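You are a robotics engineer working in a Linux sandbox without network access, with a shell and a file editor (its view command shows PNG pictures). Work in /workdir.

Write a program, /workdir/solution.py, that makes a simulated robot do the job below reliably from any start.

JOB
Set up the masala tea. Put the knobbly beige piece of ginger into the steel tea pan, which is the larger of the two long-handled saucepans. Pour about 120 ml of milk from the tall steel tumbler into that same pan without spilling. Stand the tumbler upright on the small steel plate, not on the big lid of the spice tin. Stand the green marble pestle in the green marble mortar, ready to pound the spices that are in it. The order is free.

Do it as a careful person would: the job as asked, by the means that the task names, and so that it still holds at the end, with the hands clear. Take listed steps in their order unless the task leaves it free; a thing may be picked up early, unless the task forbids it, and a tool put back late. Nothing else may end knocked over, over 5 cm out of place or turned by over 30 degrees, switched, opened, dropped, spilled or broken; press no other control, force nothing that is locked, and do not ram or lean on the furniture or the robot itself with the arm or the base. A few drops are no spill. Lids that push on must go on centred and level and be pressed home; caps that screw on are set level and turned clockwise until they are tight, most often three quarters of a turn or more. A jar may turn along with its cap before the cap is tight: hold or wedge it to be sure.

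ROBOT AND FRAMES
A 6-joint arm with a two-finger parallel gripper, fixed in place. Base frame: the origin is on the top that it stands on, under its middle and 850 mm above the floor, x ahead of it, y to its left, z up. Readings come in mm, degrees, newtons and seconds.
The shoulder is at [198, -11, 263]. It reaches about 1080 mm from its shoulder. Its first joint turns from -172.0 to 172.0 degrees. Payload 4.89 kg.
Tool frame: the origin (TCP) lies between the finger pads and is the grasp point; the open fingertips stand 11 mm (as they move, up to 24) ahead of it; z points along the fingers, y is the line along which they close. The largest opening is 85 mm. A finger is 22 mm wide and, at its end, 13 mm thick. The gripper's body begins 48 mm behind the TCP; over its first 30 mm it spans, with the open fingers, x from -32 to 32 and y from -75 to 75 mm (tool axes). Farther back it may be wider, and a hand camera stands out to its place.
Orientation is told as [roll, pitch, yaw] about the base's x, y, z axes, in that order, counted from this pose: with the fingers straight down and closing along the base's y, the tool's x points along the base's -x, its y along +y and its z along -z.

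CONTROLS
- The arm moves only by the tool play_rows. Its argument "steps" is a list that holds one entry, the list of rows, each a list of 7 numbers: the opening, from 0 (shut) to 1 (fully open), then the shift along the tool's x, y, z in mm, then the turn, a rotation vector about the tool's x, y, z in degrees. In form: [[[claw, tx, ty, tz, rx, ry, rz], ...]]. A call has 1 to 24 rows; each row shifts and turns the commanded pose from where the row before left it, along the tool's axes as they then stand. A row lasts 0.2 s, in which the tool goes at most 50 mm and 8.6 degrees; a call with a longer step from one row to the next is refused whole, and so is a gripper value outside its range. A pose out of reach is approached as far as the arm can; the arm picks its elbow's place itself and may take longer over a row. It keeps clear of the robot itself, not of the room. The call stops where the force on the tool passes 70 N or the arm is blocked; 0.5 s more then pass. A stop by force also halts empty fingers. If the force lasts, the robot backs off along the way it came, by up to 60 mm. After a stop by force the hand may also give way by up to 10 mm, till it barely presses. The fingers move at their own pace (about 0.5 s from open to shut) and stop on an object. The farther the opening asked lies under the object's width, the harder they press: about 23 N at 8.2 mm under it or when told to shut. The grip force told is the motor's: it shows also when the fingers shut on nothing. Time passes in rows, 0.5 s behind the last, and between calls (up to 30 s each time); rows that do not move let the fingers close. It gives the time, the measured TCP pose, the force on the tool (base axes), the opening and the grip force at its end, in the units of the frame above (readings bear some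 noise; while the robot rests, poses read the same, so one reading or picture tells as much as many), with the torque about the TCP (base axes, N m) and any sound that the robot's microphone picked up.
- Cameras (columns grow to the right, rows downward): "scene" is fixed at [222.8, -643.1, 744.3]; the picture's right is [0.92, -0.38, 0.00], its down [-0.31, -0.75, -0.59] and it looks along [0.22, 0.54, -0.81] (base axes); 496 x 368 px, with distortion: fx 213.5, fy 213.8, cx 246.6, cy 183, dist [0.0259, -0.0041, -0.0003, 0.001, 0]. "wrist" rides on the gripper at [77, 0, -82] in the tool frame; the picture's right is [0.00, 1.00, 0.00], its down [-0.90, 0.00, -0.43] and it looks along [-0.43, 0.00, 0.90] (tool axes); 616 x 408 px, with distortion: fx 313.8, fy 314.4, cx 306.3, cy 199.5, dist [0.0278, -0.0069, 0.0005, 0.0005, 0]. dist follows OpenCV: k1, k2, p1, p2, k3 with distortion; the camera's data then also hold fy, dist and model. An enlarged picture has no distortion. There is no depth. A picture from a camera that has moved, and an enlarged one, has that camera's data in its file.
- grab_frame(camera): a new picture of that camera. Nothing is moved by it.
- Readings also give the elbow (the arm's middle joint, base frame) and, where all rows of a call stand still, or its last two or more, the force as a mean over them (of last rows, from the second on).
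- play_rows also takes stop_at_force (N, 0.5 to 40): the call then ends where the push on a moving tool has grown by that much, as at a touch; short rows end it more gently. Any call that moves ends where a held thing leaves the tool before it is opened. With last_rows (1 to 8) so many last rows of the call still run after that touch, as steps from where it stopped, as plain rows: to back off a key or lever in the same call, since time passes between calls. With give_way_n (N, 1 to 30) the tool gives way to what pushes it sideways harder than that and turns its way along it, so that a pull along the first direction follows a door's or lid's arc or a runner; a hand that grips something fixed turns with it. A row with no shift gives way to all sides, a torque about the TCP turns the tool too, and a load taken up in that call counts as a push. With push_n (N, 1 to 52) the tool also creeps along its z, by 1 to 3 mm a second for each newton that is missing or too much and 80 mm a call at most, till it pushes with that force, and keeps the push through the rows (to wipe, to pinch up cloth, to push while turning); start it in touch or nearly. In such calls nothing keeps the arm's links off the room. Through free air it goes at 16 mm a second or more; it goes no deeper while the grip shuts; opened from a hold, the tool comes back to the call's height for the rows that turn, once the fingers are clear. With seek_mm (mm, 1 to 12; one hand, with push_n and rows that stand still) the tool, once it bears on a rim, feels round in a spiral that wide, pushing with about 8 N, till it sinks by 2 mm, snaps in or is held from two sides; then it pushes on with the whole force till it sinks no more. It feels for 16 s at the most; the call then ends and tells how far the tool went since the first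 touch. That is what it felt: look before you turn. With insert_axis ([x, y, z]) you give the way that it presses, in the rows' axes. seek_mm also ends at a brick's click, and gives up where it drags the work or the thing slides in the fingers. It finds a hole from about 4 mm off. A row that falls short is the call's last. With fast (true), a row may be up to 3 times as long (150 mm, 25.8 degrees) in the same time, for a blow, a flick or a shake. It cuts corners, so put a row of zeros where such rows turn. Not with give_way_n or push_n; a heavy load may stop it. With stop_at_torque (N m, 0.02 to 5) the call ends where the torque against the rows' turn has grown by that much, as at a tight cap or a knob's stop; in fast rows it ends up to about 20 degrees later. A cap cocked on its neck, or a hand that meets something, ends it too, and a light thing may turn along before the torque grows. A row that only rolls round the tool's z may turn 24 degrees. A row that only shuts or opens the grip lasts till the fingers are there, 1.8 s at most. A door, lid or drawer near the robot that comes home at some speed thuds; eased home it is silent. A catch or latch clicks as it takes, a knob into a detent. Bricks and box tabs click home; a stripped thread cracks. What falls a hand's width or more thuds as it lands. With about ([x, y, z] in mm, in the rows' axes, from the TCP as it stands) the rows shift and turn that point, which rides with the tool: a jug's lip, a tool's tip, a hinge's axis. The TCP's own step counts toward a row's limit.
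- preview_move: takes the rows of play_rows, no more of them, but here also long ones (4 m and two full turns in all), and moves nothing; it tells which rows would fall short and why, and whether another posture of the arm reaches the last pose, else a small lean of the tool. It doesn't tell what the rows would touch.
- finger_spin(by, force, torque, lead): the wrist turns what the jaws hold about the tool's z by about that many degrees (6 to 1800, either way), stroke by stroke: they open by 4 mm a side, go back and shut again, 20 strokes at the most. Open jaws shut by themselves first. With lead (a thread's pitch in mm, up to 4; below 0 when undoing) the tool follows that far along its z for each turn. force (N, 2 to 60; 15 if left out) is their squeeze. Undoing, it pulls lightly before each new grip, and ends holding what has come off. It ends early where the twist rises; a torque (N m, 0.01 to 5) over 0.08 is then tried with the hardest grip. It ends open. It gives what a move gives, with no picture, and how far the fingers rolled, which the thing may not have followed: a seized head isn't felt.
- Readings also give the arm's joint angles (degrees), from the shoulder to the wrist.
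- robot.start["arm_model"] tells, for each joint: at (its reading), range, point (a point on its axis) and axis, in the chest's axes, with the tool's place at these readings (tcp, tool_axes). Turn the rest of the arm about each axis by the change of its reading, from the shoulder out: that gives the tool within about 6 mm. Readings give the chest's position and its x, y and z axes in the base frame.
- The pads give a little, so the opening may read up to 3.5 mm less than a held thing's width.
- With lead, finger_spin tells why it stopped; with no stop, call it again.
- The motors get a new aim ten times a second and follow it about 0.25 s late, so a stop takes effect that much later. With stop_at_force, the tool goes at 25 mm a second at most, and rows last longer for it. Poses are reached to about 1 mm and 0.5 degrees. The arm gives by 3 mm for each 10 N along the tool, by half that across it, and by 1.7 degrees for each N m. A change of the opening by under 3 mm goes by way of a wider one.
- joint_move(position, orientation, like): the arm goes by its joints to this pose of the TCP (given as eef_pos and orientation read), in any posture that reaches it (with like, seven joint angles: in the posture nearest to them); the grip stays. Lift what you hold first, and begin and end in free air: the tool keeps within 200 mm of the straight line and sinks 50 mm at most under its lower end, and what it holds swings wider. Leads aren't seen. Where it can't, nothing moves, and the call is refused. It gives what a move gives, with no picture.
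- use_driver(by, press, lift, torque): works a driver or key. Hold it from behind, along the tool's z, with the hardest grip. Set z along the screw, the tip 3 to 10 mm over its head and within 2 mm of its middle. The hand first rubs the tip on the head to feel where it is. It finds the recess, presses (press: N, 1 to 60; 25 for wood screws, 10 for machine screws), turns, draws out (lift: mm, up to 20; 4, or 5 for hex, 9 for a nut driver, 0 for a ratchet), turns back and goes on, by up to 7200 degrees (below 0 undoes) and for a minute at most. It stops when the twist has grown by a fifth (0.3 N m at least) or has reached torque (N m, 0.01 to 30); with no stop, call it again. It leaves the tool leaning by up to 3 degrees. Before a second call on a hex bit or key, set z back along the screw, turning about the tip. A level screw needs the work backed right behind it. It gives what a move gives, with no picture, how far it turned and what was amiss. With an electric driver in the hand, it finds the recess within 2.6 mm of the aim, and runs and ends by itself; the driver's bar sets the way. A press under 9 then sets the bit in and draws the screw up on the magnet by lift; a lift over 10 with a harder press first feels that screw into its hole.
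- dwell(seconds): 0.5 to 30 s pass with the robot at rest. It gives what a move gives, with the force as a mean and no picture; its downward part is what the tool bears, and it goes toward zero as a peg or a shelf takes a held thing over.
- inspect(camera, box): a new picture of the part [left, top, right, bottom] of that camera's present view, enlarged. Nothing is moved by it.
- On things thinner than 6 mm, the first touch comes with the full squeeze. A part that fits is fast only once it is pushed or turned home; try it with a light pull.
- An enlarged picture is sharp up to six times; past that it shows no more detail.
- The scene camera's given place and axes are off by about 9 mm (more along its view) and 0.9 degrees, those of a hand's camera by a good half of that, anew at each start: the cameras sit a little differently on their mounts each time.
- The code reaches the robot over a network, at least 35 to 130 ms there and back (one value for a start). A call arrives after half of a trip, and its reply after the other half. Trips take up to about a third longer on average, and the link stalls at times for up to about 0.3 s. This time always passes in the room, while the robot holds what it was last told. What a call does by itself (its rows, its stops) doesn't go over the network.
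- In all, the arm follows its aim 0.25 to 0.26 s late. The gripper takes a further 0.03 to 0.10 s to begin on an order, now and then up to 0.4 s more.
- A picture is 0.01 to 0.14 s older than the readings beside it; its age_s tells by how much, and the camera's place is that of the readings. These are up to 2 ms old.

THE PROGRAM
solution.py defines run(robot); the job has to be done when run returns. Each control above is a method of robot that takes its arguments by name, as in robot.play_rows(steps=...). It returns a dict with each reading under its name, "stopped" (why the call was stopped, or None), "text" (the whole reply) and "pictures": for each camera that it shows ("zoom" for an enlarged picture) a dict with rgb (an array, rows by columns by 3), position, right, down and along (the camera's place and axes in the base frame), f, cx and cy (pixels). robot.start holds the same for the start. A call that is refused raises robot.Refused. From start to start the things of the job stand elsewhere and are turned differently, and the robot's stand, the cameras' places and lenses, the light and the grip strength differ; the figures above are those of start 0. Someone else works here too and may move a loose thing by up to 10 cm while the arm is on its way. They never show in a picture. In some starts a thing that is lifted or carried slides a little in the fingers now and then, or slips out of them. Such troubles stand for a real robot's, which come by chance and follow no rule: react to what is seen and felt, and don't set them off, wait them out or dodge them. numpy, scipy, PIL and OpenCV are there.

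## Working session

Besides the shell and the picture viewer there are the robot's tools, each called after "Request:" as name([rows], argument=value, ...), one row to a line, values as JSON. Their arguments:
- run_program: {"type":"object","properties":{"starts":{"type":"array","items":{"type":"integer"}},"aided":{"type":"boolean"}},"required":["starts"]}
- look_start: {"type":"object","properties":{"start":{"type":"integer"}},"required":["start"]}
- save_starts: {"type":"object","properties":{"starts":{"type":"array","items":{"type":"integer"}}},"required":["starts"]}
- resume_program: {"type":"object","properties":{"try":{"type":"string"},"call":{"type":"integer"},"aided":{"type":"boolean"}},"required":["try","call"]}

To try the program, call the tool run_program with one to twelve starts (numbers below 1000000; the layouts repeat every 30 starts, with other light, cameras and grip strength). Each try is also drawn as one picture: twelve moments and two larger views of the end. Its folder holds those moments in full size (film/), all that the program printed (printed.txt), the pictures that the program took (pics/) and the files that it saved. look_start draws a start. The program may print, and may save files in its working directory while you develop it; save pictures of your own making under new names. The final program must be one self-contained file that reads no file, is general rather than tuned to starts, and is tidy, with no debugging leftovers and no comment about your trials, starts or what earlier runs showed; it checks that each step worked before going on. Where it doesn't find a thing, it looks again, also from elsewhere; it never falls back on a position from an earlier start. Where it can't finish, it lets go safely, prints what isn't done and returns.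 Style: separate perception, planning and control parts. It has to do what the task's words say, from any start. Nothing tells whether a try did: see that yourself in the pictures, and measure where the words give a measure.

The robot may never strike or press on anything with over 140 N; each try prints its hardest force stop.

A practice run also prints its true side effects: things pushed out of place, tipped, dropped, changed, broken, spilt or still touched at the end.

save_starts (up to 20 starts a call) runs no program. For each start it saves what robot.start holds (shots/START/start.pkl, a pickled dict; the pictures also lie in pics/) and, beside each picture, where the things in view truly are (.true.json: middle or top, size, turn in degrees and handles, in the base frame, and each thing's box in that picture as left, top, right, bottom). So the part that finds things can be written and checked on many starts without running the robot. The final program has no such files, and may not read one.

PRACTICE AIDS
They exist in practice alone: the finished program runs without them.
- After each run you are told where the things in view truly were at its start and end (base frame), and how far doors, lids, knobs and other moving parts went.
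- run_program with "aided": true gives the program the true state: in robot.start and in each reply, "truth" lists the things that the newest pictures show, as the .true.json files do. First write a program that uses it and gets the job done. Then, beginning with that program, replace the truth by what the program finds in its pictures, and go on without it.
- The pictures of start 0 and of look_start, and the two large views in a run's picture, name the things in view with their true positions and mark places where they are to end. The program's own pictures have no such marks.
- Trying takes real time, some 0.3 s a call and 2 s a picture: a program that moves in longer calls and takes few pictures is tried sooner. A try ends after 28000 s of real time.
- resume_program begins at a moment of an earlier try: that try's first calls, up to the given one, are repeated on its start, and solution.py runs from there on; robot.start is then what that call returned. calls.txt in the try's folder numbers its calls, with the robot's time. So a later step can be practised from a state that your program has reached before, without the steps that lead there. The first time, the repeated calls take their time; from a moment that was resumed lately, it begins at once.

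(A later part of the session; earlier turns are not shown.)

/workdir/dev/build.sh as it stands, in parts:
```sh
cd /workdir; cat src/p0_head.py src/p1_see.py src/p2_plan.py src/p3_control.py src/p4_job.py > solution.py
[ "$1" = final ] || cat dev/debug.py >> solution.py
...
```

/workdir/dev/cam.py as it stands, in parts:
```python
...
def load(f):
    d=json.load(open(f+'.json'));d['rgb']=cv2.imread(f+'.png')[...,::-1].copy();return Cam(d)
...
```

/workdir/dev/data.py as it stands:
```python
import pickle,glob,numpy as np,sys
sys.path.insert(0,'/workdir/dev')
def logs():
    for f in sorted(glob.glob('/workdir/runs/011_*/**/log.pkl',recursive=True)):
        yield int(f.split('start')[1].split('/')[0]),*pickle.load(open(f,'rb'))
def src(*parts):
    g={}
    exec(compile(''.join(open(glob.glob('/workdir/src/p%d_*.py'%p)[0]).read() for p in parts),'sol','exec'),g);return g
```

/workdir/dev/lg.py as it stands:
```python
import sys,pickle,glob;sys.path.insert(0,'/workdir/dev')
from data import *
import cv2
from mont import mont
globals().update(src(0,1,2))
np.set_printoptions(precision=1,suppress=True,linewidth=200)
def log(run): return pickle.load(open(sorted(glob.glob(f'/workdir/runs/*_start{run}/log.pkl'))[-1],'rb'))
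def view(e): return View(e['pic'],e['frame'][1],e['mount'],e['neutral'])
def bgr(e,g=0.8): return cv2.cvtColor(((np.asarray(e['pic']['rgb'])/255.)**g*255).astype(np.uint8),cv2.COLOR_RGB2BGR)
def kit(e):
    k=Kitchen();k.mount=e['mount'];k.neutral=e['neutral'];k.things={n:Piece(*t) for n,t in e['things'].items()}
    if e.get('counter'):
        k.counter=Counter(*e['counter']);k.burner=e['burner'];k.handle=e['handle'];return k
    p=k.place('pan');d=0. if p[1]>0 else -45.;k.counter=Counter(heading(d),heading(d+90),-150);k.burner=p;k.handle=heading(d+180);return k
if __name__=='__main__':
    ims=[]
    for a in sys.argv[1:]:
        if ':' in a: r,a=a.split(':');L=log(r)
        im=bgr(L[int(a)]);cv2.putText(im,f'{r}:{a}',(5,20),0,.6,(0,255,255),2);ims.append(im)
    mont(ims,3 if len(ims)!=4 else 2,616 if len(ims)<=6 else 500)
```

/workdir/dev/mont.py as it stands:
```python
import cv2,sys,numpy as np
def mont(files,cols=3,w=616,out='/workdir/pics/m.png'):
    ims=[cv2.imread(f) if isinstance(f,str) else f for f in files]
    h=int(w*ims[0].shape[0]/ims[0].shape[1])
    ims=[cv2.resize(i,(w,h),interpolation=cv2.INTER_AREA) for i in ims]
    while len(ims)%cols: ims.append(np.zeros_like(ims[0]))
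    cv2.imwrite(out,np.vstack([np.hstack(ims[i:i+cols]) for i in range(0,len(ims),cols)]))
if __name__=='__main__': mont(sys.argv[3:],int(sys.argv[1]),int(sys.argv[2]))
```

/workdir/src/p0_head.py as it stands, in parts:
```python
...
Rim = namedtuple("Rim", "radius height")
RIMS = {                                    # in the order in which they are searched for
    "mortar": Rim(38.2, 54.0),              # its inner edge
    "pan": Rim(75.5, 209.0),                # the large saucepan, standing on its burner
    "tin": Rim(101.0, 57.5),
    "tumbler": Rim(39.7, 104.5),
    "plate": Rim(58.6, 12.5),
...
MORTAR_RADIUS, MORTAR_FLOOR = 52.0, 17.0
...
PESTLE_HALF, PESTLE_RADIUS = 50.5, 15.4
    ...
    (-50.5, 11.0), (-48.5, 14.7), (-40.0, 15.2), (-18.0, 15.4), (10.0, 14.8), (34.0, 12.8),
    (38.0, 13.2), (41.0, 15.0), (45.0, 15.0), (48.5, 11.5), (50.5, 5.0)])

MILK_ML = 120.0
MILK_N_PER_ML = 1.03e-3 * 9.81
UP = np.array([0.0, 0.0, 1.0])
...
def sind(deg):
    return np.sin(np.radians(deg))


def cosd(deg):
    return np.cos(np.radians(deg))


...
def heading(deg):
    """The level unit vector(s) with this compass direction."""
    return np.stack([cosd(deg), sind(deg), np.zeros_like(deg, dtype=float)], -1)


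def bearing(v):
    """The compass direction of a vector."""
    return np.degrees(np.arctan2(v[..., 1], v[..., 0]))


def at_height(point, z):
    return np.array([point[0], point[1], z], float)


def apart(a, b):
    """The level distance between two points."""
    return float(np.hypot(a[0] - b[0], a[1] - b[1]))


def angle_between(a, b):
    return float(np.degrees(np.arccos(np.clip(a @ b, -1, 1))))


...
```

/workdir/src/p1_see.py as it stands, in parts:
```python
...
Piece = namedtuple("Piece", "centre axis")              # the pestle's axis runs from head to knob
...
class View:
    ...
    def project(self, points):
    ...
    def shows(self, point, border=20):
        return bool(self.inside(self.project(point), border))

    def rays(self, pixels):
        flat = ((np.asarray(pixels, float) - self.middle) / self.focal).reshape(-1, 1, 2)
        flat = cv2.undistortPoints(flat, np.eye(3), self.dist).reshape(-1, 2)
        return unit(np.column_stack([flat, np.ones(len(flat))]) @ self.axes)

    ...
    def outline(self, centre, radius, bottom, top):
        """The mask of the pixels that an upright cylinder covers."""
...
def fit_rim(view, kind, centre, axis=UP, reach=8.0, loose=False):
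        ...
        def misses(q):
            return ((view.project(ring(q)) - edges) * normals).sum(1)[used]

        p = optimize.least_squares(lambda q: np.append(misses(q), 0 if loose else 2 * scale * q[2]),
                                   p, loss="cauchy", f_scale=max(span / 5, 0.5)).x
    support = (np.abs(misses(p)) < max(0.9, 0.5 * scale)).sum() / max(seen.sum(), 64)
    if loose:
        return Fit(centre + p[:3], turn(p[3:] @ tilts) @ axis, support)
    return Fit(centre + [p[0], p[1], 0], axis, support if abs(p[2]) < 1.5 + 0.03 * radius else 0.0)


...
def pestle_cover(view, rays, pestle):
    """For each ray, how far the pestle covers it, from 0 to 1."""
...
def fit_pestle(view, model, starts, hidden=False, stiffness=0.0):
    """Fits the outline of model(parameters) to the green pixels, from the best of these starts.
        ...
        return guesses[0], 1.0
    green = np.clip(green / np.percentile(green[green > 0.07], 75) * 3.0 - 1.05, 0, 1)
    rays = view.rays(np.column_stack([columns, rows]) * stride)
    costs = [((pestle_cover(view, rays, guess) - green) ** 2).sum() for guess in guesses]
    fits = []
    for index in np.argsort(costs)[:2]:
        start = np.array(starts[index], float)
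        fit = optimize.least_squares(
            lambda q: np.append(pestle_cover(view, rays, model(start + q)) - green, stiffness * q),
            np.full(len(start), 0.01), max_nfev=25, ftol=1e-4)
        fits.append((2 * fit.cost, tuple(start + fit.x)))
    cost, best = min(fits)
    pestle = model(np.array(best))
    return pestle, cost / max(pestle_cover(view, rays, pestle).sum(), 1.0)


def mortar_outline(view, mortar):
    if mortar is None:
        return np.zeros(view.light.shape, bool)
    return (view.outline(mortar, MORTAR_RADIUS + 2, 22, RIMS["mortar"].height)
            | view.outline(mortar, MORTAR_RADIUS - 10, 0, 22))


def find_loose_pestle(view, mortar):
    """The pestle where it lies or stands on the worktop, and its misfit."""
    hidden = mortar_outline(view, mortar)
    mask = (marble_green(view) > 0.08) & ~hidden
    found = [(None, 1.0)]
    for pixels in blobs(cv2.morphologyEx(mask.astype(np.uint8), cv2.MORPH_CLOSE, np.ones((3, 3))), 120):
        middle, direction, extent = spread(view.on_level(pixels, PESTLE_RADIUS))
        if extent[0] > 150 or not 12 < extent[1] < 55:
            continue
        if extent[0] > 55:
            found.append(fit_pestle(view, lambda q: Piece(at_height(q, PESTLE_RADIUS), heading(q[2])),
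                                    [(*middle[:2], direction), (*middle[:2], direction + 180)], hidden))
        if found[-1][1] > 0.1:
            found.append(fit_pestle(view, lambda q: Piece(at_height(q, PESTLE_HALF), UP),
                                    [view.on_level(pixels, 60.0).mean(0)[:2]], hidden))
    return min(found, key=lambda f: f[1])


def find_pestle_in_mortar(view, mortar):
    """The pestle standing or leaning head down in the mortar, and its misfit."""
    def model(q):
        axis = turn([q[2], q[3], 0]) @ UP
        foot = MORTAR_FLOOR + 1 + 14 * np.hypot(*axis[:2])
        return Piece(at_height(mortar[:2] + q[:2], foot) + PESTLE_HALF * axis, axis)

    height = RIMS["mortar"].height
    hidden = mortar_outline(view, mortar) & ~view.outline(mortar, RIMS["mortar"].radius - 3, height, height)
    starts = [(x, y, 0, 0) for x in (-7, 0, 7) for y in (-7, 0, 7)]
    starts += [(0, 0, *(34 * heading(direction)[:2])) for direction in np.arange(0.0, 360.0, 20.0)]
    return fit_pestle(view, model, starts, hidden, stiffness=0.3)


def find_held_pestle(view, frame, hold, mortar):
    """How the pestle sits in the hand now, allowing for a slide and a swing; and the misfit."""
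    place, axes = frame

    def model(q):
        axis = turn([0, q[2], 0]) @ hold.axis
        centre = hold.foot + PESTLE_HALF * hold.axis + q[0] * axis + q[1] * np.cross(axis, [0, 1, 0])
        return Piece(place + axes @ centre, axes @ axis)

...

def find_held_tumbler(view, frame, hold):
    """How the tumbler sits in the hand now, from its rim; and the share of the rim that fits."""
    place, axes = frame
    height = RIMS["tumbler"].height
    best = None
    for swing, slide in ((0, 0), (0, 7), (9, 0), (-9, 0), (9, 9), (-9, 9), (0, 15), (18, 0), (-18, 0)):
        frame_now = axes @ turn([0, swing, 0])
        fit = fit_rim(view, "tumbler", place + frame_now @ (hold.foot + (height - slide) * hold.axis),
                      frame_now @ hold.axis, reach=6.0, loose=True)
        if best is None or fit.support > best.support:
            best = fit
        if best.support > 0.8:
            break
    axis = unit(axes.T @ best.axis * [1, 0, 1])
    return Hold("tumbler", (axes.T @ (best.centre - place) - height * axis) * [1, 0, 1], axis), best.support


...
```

```bash
cd /workdir && sed -n 205,240p src/p1_see.py; cat runs/013_start63/dbg.txt | tail -30; ls runs/013_start63; cat dev/t_see.py
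```

```text
def fit_rim(view, kind, centre, axis=UP, reach=8.0, loose=False):
    """Fits a rim to the edges near its expected outline: sliding level, or in any way if loose."""
    radius, sign = RIMS[kind].radius, 1.0 if kind == "mortar" else -1.0
    light = cv2.GaussianBlur(view.light, (0, 0), 0.6)
    _, outward = circle(centre, axis, radius, 96)
    scale = view.focal[0] / np.linalg.norm(centre - view.eye)
    tilts = outward[[0, 24]]

    def ring(p):
        if loose:
            return centre + p[:3] + radius * outward @ turn(p[3:] @ tilts).T
        return centre + [p[0], p[1], 0] + (radius + p[2]) * outward

    p = np.zeros(5 if loose else 3)
    for width in (reach, reach / 2, max(reach / 4, 1.5), 1.5):
        pixels = view.project(ring(p))
        normals = unit(np.roll(pixels, -1, 0) - np.roll(pixels, 1, 0) + 1e-9)[:, ::-1] * [1, -1]
        normals *= np.sign(((pixels - pixels.mean(0)) * normals).sum())
        span = max(width * scale, 2.0)
        offsets = np.linspace(-span, span, int(span * 4) + 1)
        lines = pixels[:, None] + offsets[:, None] * normals[:, None]
        slope = sign * (view.sample(light, lines + 0.7 * normals[:, None])
                        - view.sample(light, lines - 0.7 * normals[:, None]))
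        best = np.argmax(slope * (1 - 0.3 * (offsets / span) ** 2), axis=1)
        seen = view.inside(pixels, 3)
        used = seen & (slope[np.arange(len(best)), best] > 0.05)
        if used.sum() < 20:
            return Fit(centre, axis, 0.0)
        edges = lines[np.arange(len(best)), best]

        def misses(q):
            return ((view.project(ring(q)) - edges) * normals).sum(1)[used]

        p = optimize.least_squares(lambda q: np.append(misses(q), 0 if loose else 2 * scale * q[2]),
                                   p, loss="cauchy", f_scale=max(span / 5, 0.5)).x
[125] tumbler_on_plate True
[141] survey dir-44.8 -146 h136 mortar [ 498.3 -493.4]; pan [ 828.5 -516. ]; tumbler [296.6 -95.3]; plate [296.5 -91.5]; cup [ 482.1 -276.2]; pestle [ 566.6 -513.8] 87
[143] miss [3.1 0.2] [ 530.6 -509.6  150.2   -4.7   25.7]
[145] confirm pestle False [ 566.6 -513.8   15.4] az87 el0 pic31
[148] confirm pestle True [ 565.2 -514.9   15.4] az-90 el0 pic32
[151] miss [2.7 0.5] [ 565.8 -593.4   91.9   89.9   28.4]
[153] confirm pestle True [ 563.6 -514.4   15.4] az-89 el0 pic33
[161] miss [2.6 0.3] [ 565.1 -591.5   93.2   89.9   28.1]
[161] take pestle [ 563.7 -558.    28.4   90.1   28. ] w29.4 hold foot[76.  -0.7 57. ] up-61.6
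[163] find_held_pestle hold foot[61.7 -0.3 52.5] up-84.4 0.11 pic34
[166] confirm mortar True [ 496.5 -493.9   54. ] az0 el90 pic35
[166] find_held_pestle hold foot[58.5 -0.4 78.7] up-62.6 0.20 pic35
[170] find_held_pestle hold foot[27.4 -0.1 89.4] up-36.4 0.61 pic36
[174] bed_pestle False
[177] confirm mortar True [ 496.4 -493.7   54. ] az0 el90 pic37
[177] find_held_pestle hold foot[42.8 -0.4 93.6] up-39.4 0.22 pic37
[180] find_held_pestle hold foot[28.  -0.1 88.8] up-37.8 0.59 pic38
[184] bed_pestle False
[187] confirm mortar True [ 496.6 -493.3   54. ] az0 el90 pic39
[187] find_held_pestle hold foot[44.1 -0.4 92.4] up-40.5 0.19 pic39
[191] find_held_pestle hold foot[ 21.6  -0.4 108.1] up-22.3 0.15 pic40
[196] touch_down 18.01 [ 484.1 -489.9]
[199] touch_down 17.81 [ 487.3 -490.9]
[202] touch_down 17.81 [ 491.2 -491.2]
[205] touch_down 17.47 [ 494.5 -491.8]
[208] touch_down 17.21 [ 495.8 -493.4]
[208] bed_pestle True
[215] confirm mortar True [ 496.  -494.7   54. ] az0 el90 pic41
[218] find_pestle_in_mortar [ 490.1 -510.8   60.8] az-115 el39 0.24 pic42
[218] pestle_lean 50.83
calls.txt
dbg.txt
film
film.png
log.pkl
pics
printed.txt
solution.py
import sys,time;sys.path.insert(0,'/workdir/dev')
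from data import *
globals().update(src(0,1))
np.set_printoptions(precision=1,suppress=True,linewidth=200)
import json
def hand_axes(d):
    M=np.array([d['right'],d['down'],d['along']]);C=np.array([[0,1,0],[-.9029,0,-.4299],[-.4299,0,.9029]]);return M.T@C
if 'm' in sys.argv[1]:
  for i in range(30):
    s=pickle.load(open(f'/workdir/shots/{i}/start.pkl','rb'));T={x['name']:np.array(x['centre']) for x in json.load(open(f'/workdir/shots/{i}/pics/000_scene.true.json'))['things']}
    m=find_marble(View(s['pictures']['scene']));print(i,None if m is None else round(apart(m,T['marble mortar'])),end='; ')
  print()
N={'pan':'steel tea pan','tumbler':'tall steel tumbler','plate':'small steel plate','mortar':'marble mortar'}
if 's' in sys.argv[1]:
 for n,st,log in logs():
    t0=time.time()
    T={x['name']:x for x in st['truth']};tp={k:np.array(T[v]['centre']) for k,v in N.items()};tp['pan']=tp['pan']-78*heading(T[N['pan']]['yaw'])
    V=[View(d,hand_axes(d)) for t,d,_ in log];neu=np.median([v.neutral for v in V[:4]],0)
    for v in V: v.neutral=neu
    S=V[:4];print(n,find_counter(S),end=' ')
    taken=[];sight=[];out=''
    for k in('mortar','tin','pan','plate','tumbler','cup'):
        c,sc=search_rim(S,k,(60,-900),(1150,650),taken);c2,sc2=search_rim(S,k,(60,-900),(1150,650),taken+[(c,10)])
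        taken.append((c,RIMS[k].radius));sup=[]
        for v in V:
            if v.shows(c):
                f=fit_rim(v,k,c);sup.append(int(f.support*100))
                if f.support>.6 and k in N: sight.append((v,k,c[2],v.project(f.centre)))
        out+=f'   {k} {sc:.2f}/{sc2:.2f} e{apart(c,tp[k]) if k in tp else 0:.0f} {sup}'
    print('handle',find_handle(S,taken[2][0]));print(out)
    for sg in([s for s in sight if s[0] in S],sight):
        m=calibrate(sg)
        for v in V:v.remount(m)
        print('   mount',m[:3],m[3:].round(2).tolist(),[(k,(v.on_level(px,z)[0]-tp[k])[:2]) for v,k,z,px in sight if v not in S and apart(v.on_level([306,200],z)[0],tp[k])<20])
    mo=taken[0][0];o=''
    for v in S+[V[7]]:
        p,mis=find_lying_pestle(v,mo)
        if p: o+=f" {(p.centre-T['marble pestle']['centre'])[:2]} {wrap(bearing(p.axis)-T['marble pestle']['yaw']):.1f} m{mis:.2f};"
    print('   pestle',o);print('   ginger',[[(g.centre-T['ginger piece']['centre'])[:2] for g in find_ginger(v,0)] for v in S+[V[9]]],round(time.time()-t0))
```

```bash
cd /workdir && python3 dev/lg.py 61:44 61:45 63:34 63:38 67:35 70:50 && cat runs/013_start67/dbg.txt
```

```text
[20] survey dir-44.7 -150 h135 mortar [ 495.2 -493.6]; pan [ 826. -516.]; tin [477.6 160. ]; tumbler [ 364.9 -345.8]; plate [ 304.7 -119.4]; cup [ 479.3 -276.4]; pestle [ 562.9 -513.9] 88; ginger [ 461.5 -644.3]
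[23] confirm pan True [ 826.1 -516.5  209. ] az0 el90 pic6
[26] confirm ginger True [ 462.5 -644.4    7. ] az75 el0 pic7
[31] confirm ginger True [ 462.9 -645.1    7. ] az80 el0 pic8
[38] take ginger [ 462.9 -645.1   25.6  255.4    0. ] w20.4 hold foot[-0.7 -0.2 18.2] up-90.0
[41] confirm pan True [ 826.3 -516.   209. ] az0 el90 pic9
[50] confirm pan True [ 826.2 -516.2  209. ] az0 el90 pic10
[53] ginger_in_pan True
[68] survey dir-44.7 -150 h136 mortar [ 495.4 -493.7]; pan [ 826.4 -516.3]; tumbler [ 364.8 -345.8]; plate [ 304.8 -119.4]; cup [ 479.2 -276.5]; pestle [ 563.  -514.4] 88; ginger [524.4  30.2]
[71] confirm tumbler True [ 365.2 -345.6  104.5] az0 el90 pic16
[75] confirm tumbler True [ 365.8 -345.   104.5] az0 el90 pic17
[81] take tumbler [ 362.5 -348.7   70.    48.    80. ] w70.7 hold foot[-67.8   0.6  17.3] up80.0
[84] find_held_tumbler hold foot[-67.2  -0.   18.9] up79.1 0.88 pic18
[84] take_tumbler milk 196
[86] find_held_tumbler hold foot[-67.2  -0.   18.9] up79.0 0.85 pic19
[91] confirm pan True [ 825.8 -515.9  209. ] az0 el90 pic20
[93] find_held_tumbler hold foot[-59.7   0.   18.8] up77.5 0.90 pic21
[97] find_held_tumbler hold foot[-59.4   0.   18.7] up77.5 0.90 pic22
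[105] pour_once asked 120 lag 2.0 tilt 69.5 got 127 total 127
[107] miss [2.5 0.5] [ 305.7 -309.9  106.2   89.6   49.2]
[109] confirm plate True [ 305.5 -119.7   12.5] az0 el90 pic23
[112] find_held_tumbler hold foot[-59.1  -0.   20.1] up77.1 0.90 pic24
[115] touch_down 4.62 [ 305.7 -119.9]
[117] stand_tumbler True
[120] confirm tumbler True [ 305.7 -119.1  108.5] az0 el90 pic25
[123] confirm plate True [ 305.1 -119.    12.5] az0 el90 pic26
[123] tumbler_on_plate True
[128] miss [3.5 0.4] [ 329.8 -460.2  455.8   45.    25.2]
[132] miss [2.6 0.4] [ 646.2 -484.5  440.5  154.9    7.4]
[138] survey dir-44.7 -150 h136 mortar [ 495.2 -493.8]; pan [ 826.3 -516.3]; tumbler [ 303.3 -120.7]; plate [ 304.7 -119.3]; cup [ 479.6 -276.5]; pestle [ 562.9 -514.5] 88; ginger [530.1  28.5]
[141] confirm pestle False [ 562.9 -514.5   15.4] az88 el0 pic31
[144] confirm pestle True [ 562.7 -515.3   15.4] az-90 el0 pic32
[149] confirm pestle True [ 562.  -514.1   15.4] az-89 el0 pic33
[155] take pestle [ 561.7 -557.8   28.4   89.6   28. ] w29.4 hold foot[77.2 -1.9 55.3] up-62.3
[157] find_held_pestle hold foot[54.7 -2.  84.4] up-37.9 0.12 pic34
[160] confirm mortar True [ 495.9 -493.3   54. ] az0 el90 pic35
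[160] find_held_pestle hold foot[58.6 -2.  81.4] up-51.1 0.04 pic35
[163] find_held_pestle hold foot[40.3 -2.  97.7] up-35.7 0.15 pic36
[168] touch_down 20.38 [ 482.8 -493.5]
[171] touch_down 19.80 [ 487.4 -493.8]
[174] touch_down 19.79 [ 490.9 -494.1]
[177] touch_down 19.98 [ 493.1 -494.4]
[180] touch_down 19.14 [ 495.7 -494.1]
[185] touch_down 20.24 [ 509.5 -493.7]
[188] touch_down 19.24 [ 504.7 -494.9]
[191] touch_down 16.94 [ 500.7 -493.3]
[194] touch_down 16.14 [ 498.7 -494.3]
[197] touch_down 15.94 [ 496.6 -494.2]
[197] bed_pestle True
[203] confirm mortar True [ 495.4 -494.2   54. ] az0 el90 pic37
[206] find_pestle_in_mortar [ 496.9 -492.9   68.6] az16 el89 0.11 pic38
[206] pestle_lean 0.50
```

View /workdir/pics/m.png

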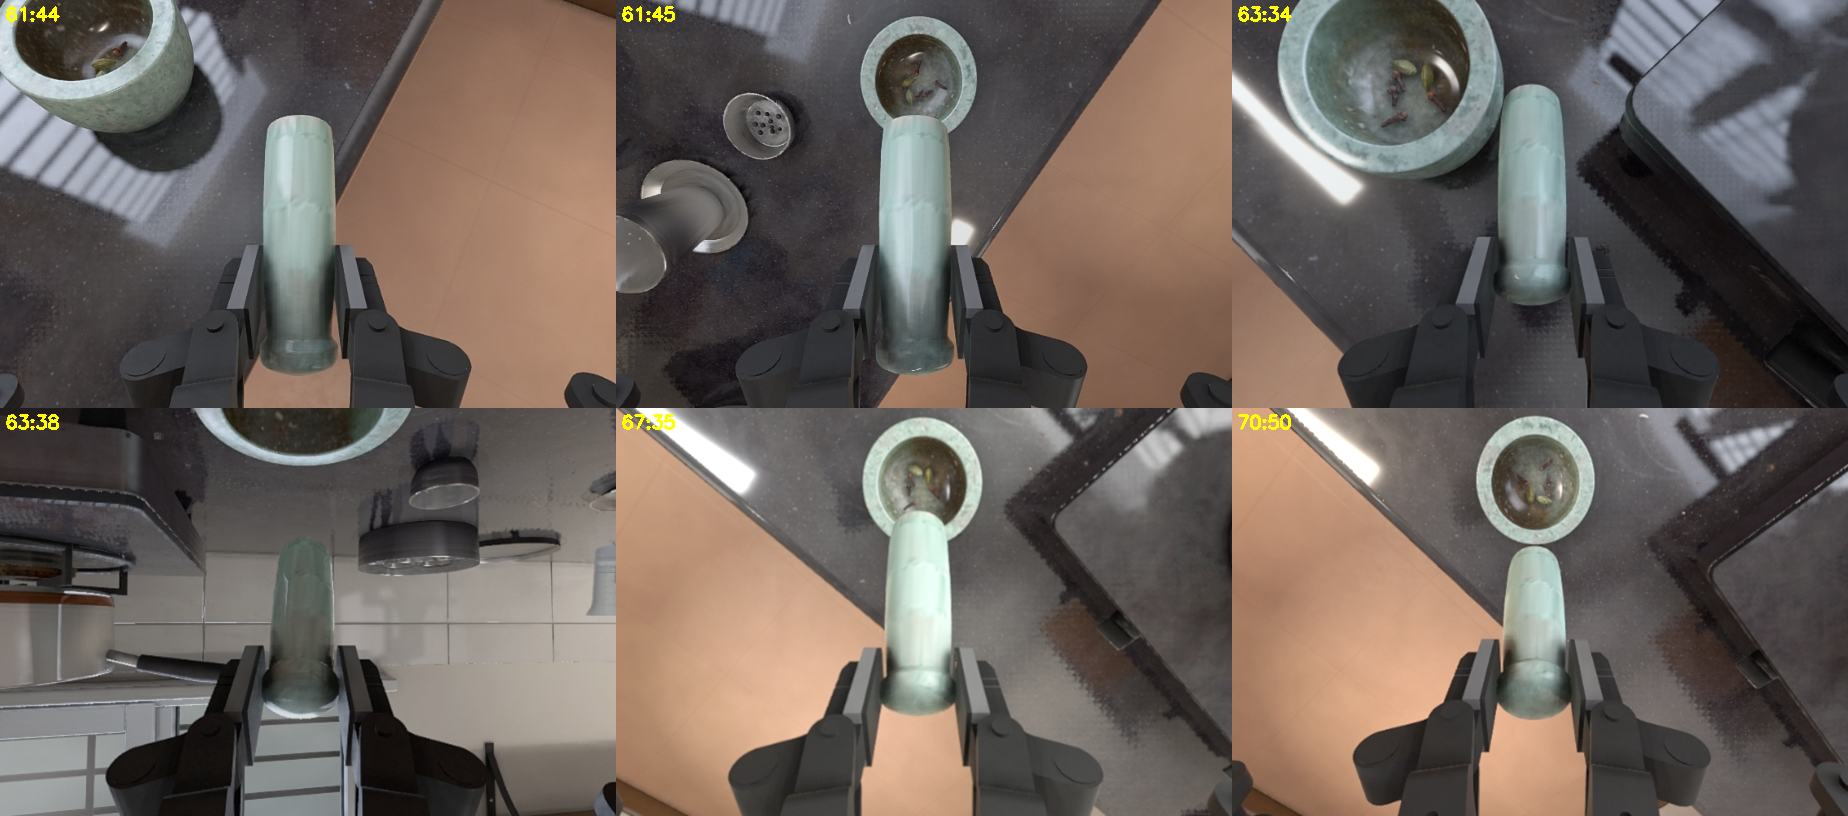

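```bash
cd /workdir && for s in 61 65 72; do echo == $s; grep -n -i -E "ginger" runs/013_start$s/dbg.txt | grep -v survey | head -24; done; grep -h "take ginger" runs/013_start*/dbg.txt; sed -n 30,42p runs/013_start65/calls.txt | cut -c1-220
```

```text
== 61
3:[28] confirm ginger True [ 615.  -777.1    7. ] az123 el0 pic7
5:[34] confirm ginger True [ 614.3 -775.7    7. ] az125 el0 pic8
6:[41] take ginger [ 611.2 -770.9   28.   122.7  -24. ] w19.5 hold foot[ 3.  -0.8 21.7] up65.9
21:[44] TROUBLE in check_grip the ginger is not in the hand [ 577.3 -644.8  140.6   98.9  -18.2] 0.0 stopped in row 7: the held thing left the tool; the commanded pose is now the measured one
24:[65] confirm ginger True [ 624.4 -763.5    7. ] az72 el0 pic14
26:[71] confirm ginger True [ 629.  -764.1    7. ] az179 el0 pic15
27:[78] take ginger [ 623.5 -762.3   28.   162.1  -24. ] w26.4 hold foot[ 3.9  0.1 21.4] up66.2
30:[94] ginger_in_pan True
== 65
5:[26] confirm ginger True [ 680.8 -768.7    7. ] az52 el0 pic7
6:[31] confirm ginger True [ 680.1 -766.9    7. ] az51 el0 pic8
18:[39] TROUBLE in check_grip the ginger is not in the hand [ 670.6 -761.5   42.9  141.9  -24.7] 0.2 stopped in row 4: the held thing left the tool; the commanded pose is now the measured one
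21:[60] confirm ginger True [ 687.2 -769.5    7. ] az55 el0 pic14
22:[65] confirm ginger True [ 686.3 -767.8    7. ] az45 el0 pic15
23:[70] TROUBLE in check_grip the ginger is not in the hand [ 681.5 -765.3   32.4  145.1  -24.4] 0.0 stopped in row 4: the held thing left the tool; the commanded pose is now the measured one
26:[97] confirm ginger True [ 693.5 -775.1    7. ] az45 el0 pic21
27:[102] confirm ginger True [ 693.1 -772.2    7. ] az145 el0 pic22
28:[107] TROUBLE in check_grip the ginger is not in the hand [ 687.2 -765.6   27.6  135.3  -36. ] 0.0 stopped in row 2: the held thing left the tool; the commanded pose is now the measured one
32:[131] confirm ginger True [ 708.3 -782.1    7. ] az63 el0 pic28
33:[136] confirm ginger True [ 707.2 -779.9    7. ] az163 el0 pic29
34:[141] TROUBLE in check_grip the ginger is not in the hand [ 699.5 -775.1   27.7  153.   -36.3] 0.3 stopped in row 2: the held thing left the tool; the commanded pose is now the measured one
== 72
4:[26] confirm ginger True [1055.8  -35.3    7. ] az118 el0 pic7
5:[31] confirm ginger True [1053.6  -36.     7. ] az-161 el0 pic8
6:[36] TROUBLE in check_grip the ginger is not in the hand [1045.   -40.4   27.5  207.6  -35.9] 0.0 None
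9:[58] confirm ginger True [1069.1  -32.     7. ] az170 el0 pic14
10:[62] confirm ginger True [1068.6  -32.     7. ] az171 el0 pic15
11:[68] take ginger [1060.2  -35.    27.4  379.8   36. ] w12.6 hold foot[-5.7 -0.2 21.7] up-54.0
14:[84] ginger_in_pan True
[41] take ginger [ 611.2 -770.9   28.   122.7  -24. ] w19.5 hold foot[ 3.  -0.8 21.7] up65.9
[78] take ginger [ 623.5 -762.3   28.   162.1  -24. ] w26.4 hold foot[ 3.9  0.1 21.4] up66.2
[36] take ginger [ 491.7 -608.4   25.6  119.5    0. ] w20.3 hold foot[ 0.2  0.3 18.9] up90.0
[38] take ginger [ 634.8 -693.    27.4 -173.8  -12. ] w19.9 hold foot[ 1.1  0.2 20.8] up77.8
[37] take ginger [598.8 -46.5  25.6 103.    0. ] w20.7 hold foot[ 0.4 -0.1 18.4] up90.2
[37] take ginger [ 662.4   59.4   25.6 -158.9    0. ] w20.6 hold foot[ 0.5 -0.5 18. ] up90.0
[38] take ginger [ 462.9 -645.1   25.6  255.4    0. ] w20.4 hold foot[-0.7 -0.2 18.2] up-90.0
[45] take ginger [ 475.3 -649.7   25.6  104.2    0. ] w20.3 hold foot[-0.2  0.3 18. ] up89.8
[42] take ginger [ 471.4 -398.5   27.4  172.1   12. ] w14.4 hold foot[-0.3 -1.  20.7] up102.0
[36] take ginger [ 849.1  -45.1   25.6 -154.6    0. ] w20.6 hold foot[ 0.3 -0.1 19.2] up89.9
[37] take ginger [ 358.9 -491.8   25.6  193.8    0. ] w26.7 hold foot[-0.2  0.1 18.5] up81.0
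[68] take ginger [1060.2  -35.    27.4  379.8   36. ] w12.6 hold foot[-5.7 -0.2 21.7] up-54.0
30 70.4 s dwell
31 70.5 s grab_frame
32 71.5 s play_rows
33 75.3 s play_rows
34 76.4 s dwell
35 77.5 s play_rows
36 78.9 s play_rows
37 80.2 s play_rows
38 81.3 s dwell
39 82.3 s dwell
40 85.7 s play_rows
41 86.9 s play_rows
42 91.2 s play_rows
```

```bash
cd /workdir && grep -h -E "pour_once|take_tumbler|take tumbler|find_held_tumbler" runs/013_start{61,64,66,68,70,72}/dbg.txt | cut -c1-120; python3 - <<'E'
import json
for i in (1,5,12,0,3):
    T={x['name']:x for x in json.load(open(f'/workdir/shots/{i}/pics/000_scene.true.json'))['things']}
    print(i,T['ginger piece'])
E
```

```text
[128] take tumbler [ 371.  -345.3   70.    42.    80. ] w72.0 hold foot[-69.3   0.2  17.4] up79.8
[131] find_held_tumbler hold foot[-69.1   0.   18.1] up79.9 0.82 pic25
[131] take_tumbler milk 212
[133] find_held_tumbler hold foot[-69.1   0.   18.1] up79.9 0.82 pic26
[139] find_held_tumbler hold foot[-69.    0.   18.3] up79.5 0.81 pic28
[143] find_held_tumbler hold foot[-69.3   0.   18.3] up79.5 0.85 pic29
[150] pour_once asked 120 lag 2.0 tilt 67.0 got 97 total 97
[152] find_held_tumbler hold foot[-66.8   0.   24.7] up75.9 0.89 pic30
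[159] find_held_tumbler hold foot[-67.    0.   24.9] up75.6 0.83 pic32
[164] find_held_tumbler hold foot[-67.2   0.   25.3] up75.7 0.75 pic33
[172] pour_once asked 23 lag 4.7 tilt 69.7 got 29 total 126
[180] find_held_tumbler hold foot[-58.7   0.   31.4] up70.9 0.92 pic35
[80] take tumbler [367.3   7.6  70.  108.   80. ] w72.7 hold foot[-68.8   0.   17.3] up79.8
[83] find_held_tumbler hold foot[-68.8   0.   17.4] up79.7 0.91 pic18
[83] take_tumbler milk 201
[85] find_held_tumbler hold foot[-68.8   0.   17.4] up79.7 0.91 pic19
[91] find_held_tumbler hold foot[-67.6  -0.   22.3] up77.0 0.82 pic21
[95] find_held_tumbler hold foot[-68.1   0.   22.4] up77.0 0.84 pic22
[102] pour_once asked 120 lag 2.0 tilt 68.7 got 103 total 103
[104] find_held_tumbler hold foot[-66.3   0.   25.7] up75.3 0.86 pic23
[110] find_held_tumbler hold foot[-65.8   0.   26. ] up75.1 0.88 pic25
[114] find_held_tumbler hold foot[-65.9   0.   26.9] up74.3 0.78 pic26
[121] pour_once asked 17 lag 3.9 tilt 70.6 got 25 total 128
[128] find_held_tumbler hold foot[-65.    0.   27.8] up72.6 0.85 pic28
[82] take tumbler [350.  -58.3  70.  102.   80. ] w70.6 hold foot[-67.8   0.1  17.4] up80.1
[85] find_held_tumbler hold foot[-67.9  -0.   15.4] up79.9 0.88 pic18
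[85] take_tumbler milk 201
[87] find_held_tumbler hold foot[-67.9  -0.   15.6] up79.9 0.85 pic19
[94] find_held_tumbler hold foot[-68.4  -0.   14.9] up79.9 0.81 pic21
[99] find_held_tumbler hold foot[-66.7   0.   17.5] up78.2 0.88 pic22
[106] pour_once asked 120 lag 2.0 tilt 68.7 got 82 total 82
[108] find_held_tumbler hold foot[-63.8   0.   22.4] up74.7 0.86 pic23
[114] find_held_tumbler hold foot[-63.9   0.   23. ] up74.6 0.88 pic25
[118] find_held_tumbler hold foot[-64.1   0.   24.5] up74.1 0.82 pic26
[125] pour_once asked 38 lag 6.9 tilt 73.6 got 62 total 144
[132] find_held_tumbler hold foot[-55.   -0.   25.1] up73.9 0.88 pic28
[92] take tumbler [ 352.6 -366.1   70.    42.    80. ] w71.1 hold foot[-68.1   0.5  16.6] up80.0
[95] find_held_tumbler hold foot[-68.   -0.   18.4] up79.8 0.88 pic18
[95] take_tumbler milk 202
[97] find_held_tumbler hold foot[-67.9  -0.   18.4] up79.8 0.88 pic19
[104] find_held_tumbler hold foot[-68.2  -0.   17.7] up79.3 0.83 pic21
[108] find_held_tumbler hold foot[-68.1  -0.   19.5] up78.0 0.80 pic22
[115] pour_once asked 120 lag 2.0 tilt 68.5 got 111 total 111
[122] find_held_tumbler hold foot[-63.8  -0.   23.5] up76.2 0.85 pic24
[80] take tumbler [347.3 -73.1  70.  132.   80. ] w71.6 hold foot[-68.2  -0.6  17.2] up79.9
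[83] find_held_tumbler hold foot[-68.1   0.   18.1] up79.5 0.84 pic18
[83] take_tumbler milk 199
[85] find_held_tumbler hold foot[-68.1   0.   18.1] up79.6 0.84 pic19
[93] find_held_tumbler hold foot[-66.7  -0.   17.9] up79.9 0.95 pic21
[97] find_held_tumbler hold foot[-66.5  -0.   17.8] up79.9 0.91 pic22
[104] pour_once asked 120 lag 2.0 tilt 69.0 got 111 total 111
[110] find_held_tumbler hold foot[-61.6  -0.   17.2] up79.6 0.88 pic24
[114] take tumbler [355.   30.4  70.  102.   80. ] w72.8 hold foot[-67.8  -0.4  16.1] up80.2
[117] find_held_tumbler hold foot[-68.8   0.   18.6] up79.3 0.81 pic25
[117] take_tumbler milk 210
[119] find_held_tumbler hold foot[-68.8   0.   18.5] up79.3 0.82 pic26
[125] find_held_tumbler hold foot[-68.8  -0.   17.2] up79.5 0.83 pic28
[130] find_held_tumbler hold foot[-68.7  -0.   17.5] up79.3 0.90 pic29
[137] pour_once asked 120 lag 2.0 tilt 67.3 got 113 total 113
[144] find_held_tumbler hold foot[-68.6  -0.   18.9] up79.2 0.89 pic31
1 {'name': 'ginger piece', 'centre': [616.0, -776.0, 7.0], 'size': [27.0, 21.0, 14.0], 'yaw': -55.0, 'tilt': 0, 'foot_top_z': [0.0, 14.0], 'box': [342, 254, 350, 260]}
5 {'name': 'ginger piece', 'centre': [680.0, -769.0, 7.0], 'size': [27.0, 21.0, 14.0], 'yaw': 54.0, 'tilt': 0, 'foot_top_z': [0.0, 14.0], 'box': [348, 280, 356, 289]}
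12 {'name': 'ginger piece', 'centre': [1056.0, -35.0, 7.0], 'size': [27.0, 21.0, 14.0], 'yaw': -60.0, 'tilt': 0, 'foot_top_z': [0.0, 14.0]}
0 {'name': 'ginger piece', 'centre': [544.0, -735.0, 7.0], 'size': [27.0, 21.0, 14.0], 'yaw': 23.0, 'tilt': 0, 'foot_top_z': [0.0, 14.0], 'box': [363, 319, 372, 329]}
3 {'name': 'ginger piece', 'centre': [637.0, -692.0, 7.0], 'size': [27.0, 21.0, 14.0], 'yaw': 7.0, 'tilt': 0, 'foot_top_z': [0.0, 14.0], 'box': [397, 320, 406, 331]}
```

```bash
cd /workdir && cp -r src src_v13 && python3 - <<'E'
import re
p='src/p0_head.py';s=open(p).read()
s=s.replace('"tin": Rim(101.0, 57.5),','"tin": Rim(105.0, 57.5),')
s=s.replace('''    (38.0, 13.2), (41.0, 15.0), (45.0, 15.0), (48.5, 11.5), (50.5, 5.0)])
''','''    (38.0, 13.2), (41.0, 15.0), (45.0, 15.0), (48.5, 11.5), (50.5, 5.0)])
PESTLE_LEANING = (51.0, 15.8, 56.0)         # against the mortar's rim: its tilt, its middle's offset and height
''')
open(p,'w').write(s)
p='src/p1_see.py';s=open(p).read()
s=s.replace("support if abs(p[2]) < 1.5 + 0.03 * radius else 0.0","support if abs(p[2]) < min(1.5 + 0.03 * radius, 3.2) else 0.0")
a=s.index('def find_pestle_in_mortar');b=s.index('def find_held_tumbler')
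s=s[:a]+'''def find_pestle_in_mortar(view, mortar):
    """The pestle standing or leaning head down in the mortar, and its misfit."""
    def upright(q):
        return Piece(at_height(mortar[:2] + q, MORTAR_FLOOR + PESTLE_HALF + 1), UP)

    def leaning(q):
        tilt, offset, height = PESTLE_LEANING
        toward = heading(q[0])
        return Piece(at_height(mortar + (offset + q[1]) * toward + q[2] * np.cross(UP, toward), height),
                     UP * cosd(tilt) + toward * sind(tilt))

    radius, height = RIMS["mortar"]
    hidden = mortar_outline(view, mortar) & ~view.outline(mortar, radius - 3, height, height)
    return min(fit_pestle(view, upright, [(x, y) for x in (-8, 0, 8) for y in (-8, 0, 8)], hidden, 0.3),
               fit_pestle(view, leaning, [(way, 0, 0) for way in range(0, 360, 15)], hidden, [0, 1.5, 1.5]),
               key=lambda found: found[1])


'''+s[b:]
s=s.replace("np.append(pestle_cover(view, rays, model(start + q)) - green, stiffness * q)","np.append(pestle_cover(view, rays, model(start + q)) - green, np.multiply(stiffness, q))")
s=s.replace('''        if found[-1][1] > 0.1:
''','''        if found[-1][1] > 0.1 and (mortar is None or apart(middle, mortar) > MORTAR_RADIUS + 40):
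''')
open(p,'w').write(s)
E
cat > dev/t_mor.py <<'E'
from lg import *
import sys
ims=[]
for a in sys.argv[1:]:
    if ':' in a: r,a=a.split(':');L=log(r)
    e=L[int(a)];v=view(e);m=e['things']['mortar'][0]
    if not v.shows(m): print(r,a,'no mortar');continue
    p,mis=find_pestle_in_mortar(v,m);q,mq=find_loose_pestle(v,m)
    print(r,a,(p.centre-m)[:2],'az%.0f tilt%.0f mis %.2f loose %.2f d%.0f'%(bearing(p.axis),angle_between(p.axis,UP),mis,mq,np.linalg.norm(v.eye-m)))
    im=bgr(e);H,W=im.shape[:2];px=np.stack(np.meshgrid(np.arange(W),np.arange(H)),-1).reshape(-1,2)
    c=(pestle_cover(v,v.rays(px),p)>.5).reshape(H,W).astype(np.uint8)
    u=v.project(m).astype(int);R=int(100*v.focal[0]/np.linalg.norm(v.eye-m))
    cv2.drawContours(im,cv2.findContours(c,1,1)[0],-1,(0,0,255),1)
    im=cv2.resize(cv2.getRectSubPix(im,(2*R,2*R),(float(u[0]),float(u[1]))),(300,300));cv2.putText(im,f'{r}:{a} {mis:.2f}',(5,20),0,.6,(0,255,255),2);ims.append(im)
mont(ims,6,300)
E
cd dev && python3 t_mor.py 61:47 48 52 54 63:41 42 64:40 41 66:45 47 70:59 60 64 66 71:48 50 72:48 49 55 70 67:37 38 31 32
```

```text
61 47 [ -7.1 -11.6] az-119 tilt51 mis 0.18 loose 0.70 d246
61 48 [ -7.4 -11. ] az-119 tilt51 mis 0.17 loose 0.69 d266
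61 52 [-18.8   2.2] az-164 tilt51 mis 0.74 loose 0.39 d534
61 54 [ -9.  -15.8] az-120 tilt51 mis 0.12 loose 1.00 d267
63 41 [ -3.7 -12.5] az-114 tilt51 mis 0.22 loose 1.00 d238
63 42 [ -3.4 -12.2] az-113 tilt51 mis 0.22 loose 1.00 d258
64 40 [-14.4   9. ] az149 tilt51 mis 0.15 loose 0.38 d235
64 41 [-14.1   9.7] az149 tilt51 mis 0.16 loose 0.38 d255
66 45 [  0.9 -12.2] az-83 tilt51 mis 0.32 loose 0.33 d508
66 47 [  1.2 -11.8] az-88 tilt51 mis 0.11 loose 1.00 d260
70 59 [16.5 -3. ] az-9 tilt51 mis 0.30 loose 0.41 d262
70 60 [16.6 -3.3] az-8 tilt51 mis 0.40 loose 0.22 d244
70 64 [17.5 -3.1] az-6 tilt51 mis 0.28 loose 0.73 d225
70 66 [16.4 -3.3] az-10 tilt51 mis 0.30 loose 0.50 d226
71 48 [ 9.6 15.4] az0 tilt0 mis 0.84 loose 0.36 d525
71 50 [ -4.7 -16.8] az-128 tilt51 mis 0.22 loose 0.64 d257
72 48 [29.1 -3.7] az0 tilt0 mis 0.29 loose 1.00 d514
72 49 [ 5.8 10.7] az55 tilt51 mis 0.43 loose 1.00 d574
72 55 [-16.9   0.1] az-176 tilt51 mis 0.45 loose 0.40 d240
72 70 [-15.7  -0.9] az-176 tilt51 mis 0.48 loose 1.00 d243
67 37 [1.2 0.4] az0 tilt0 mis 0.13 loose 0.39 d240
67 38 [1.7 1.4] az0 tilt0 mis 0.11 loose 0.37 d260
67 31 [ -3.  -15.9] az0 tilt0 mis 0.55 loose 0.03 d213
67 32 [-22.3 -19.1] az0 tilt0 mis 1.17 loose 0.06 d306
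```

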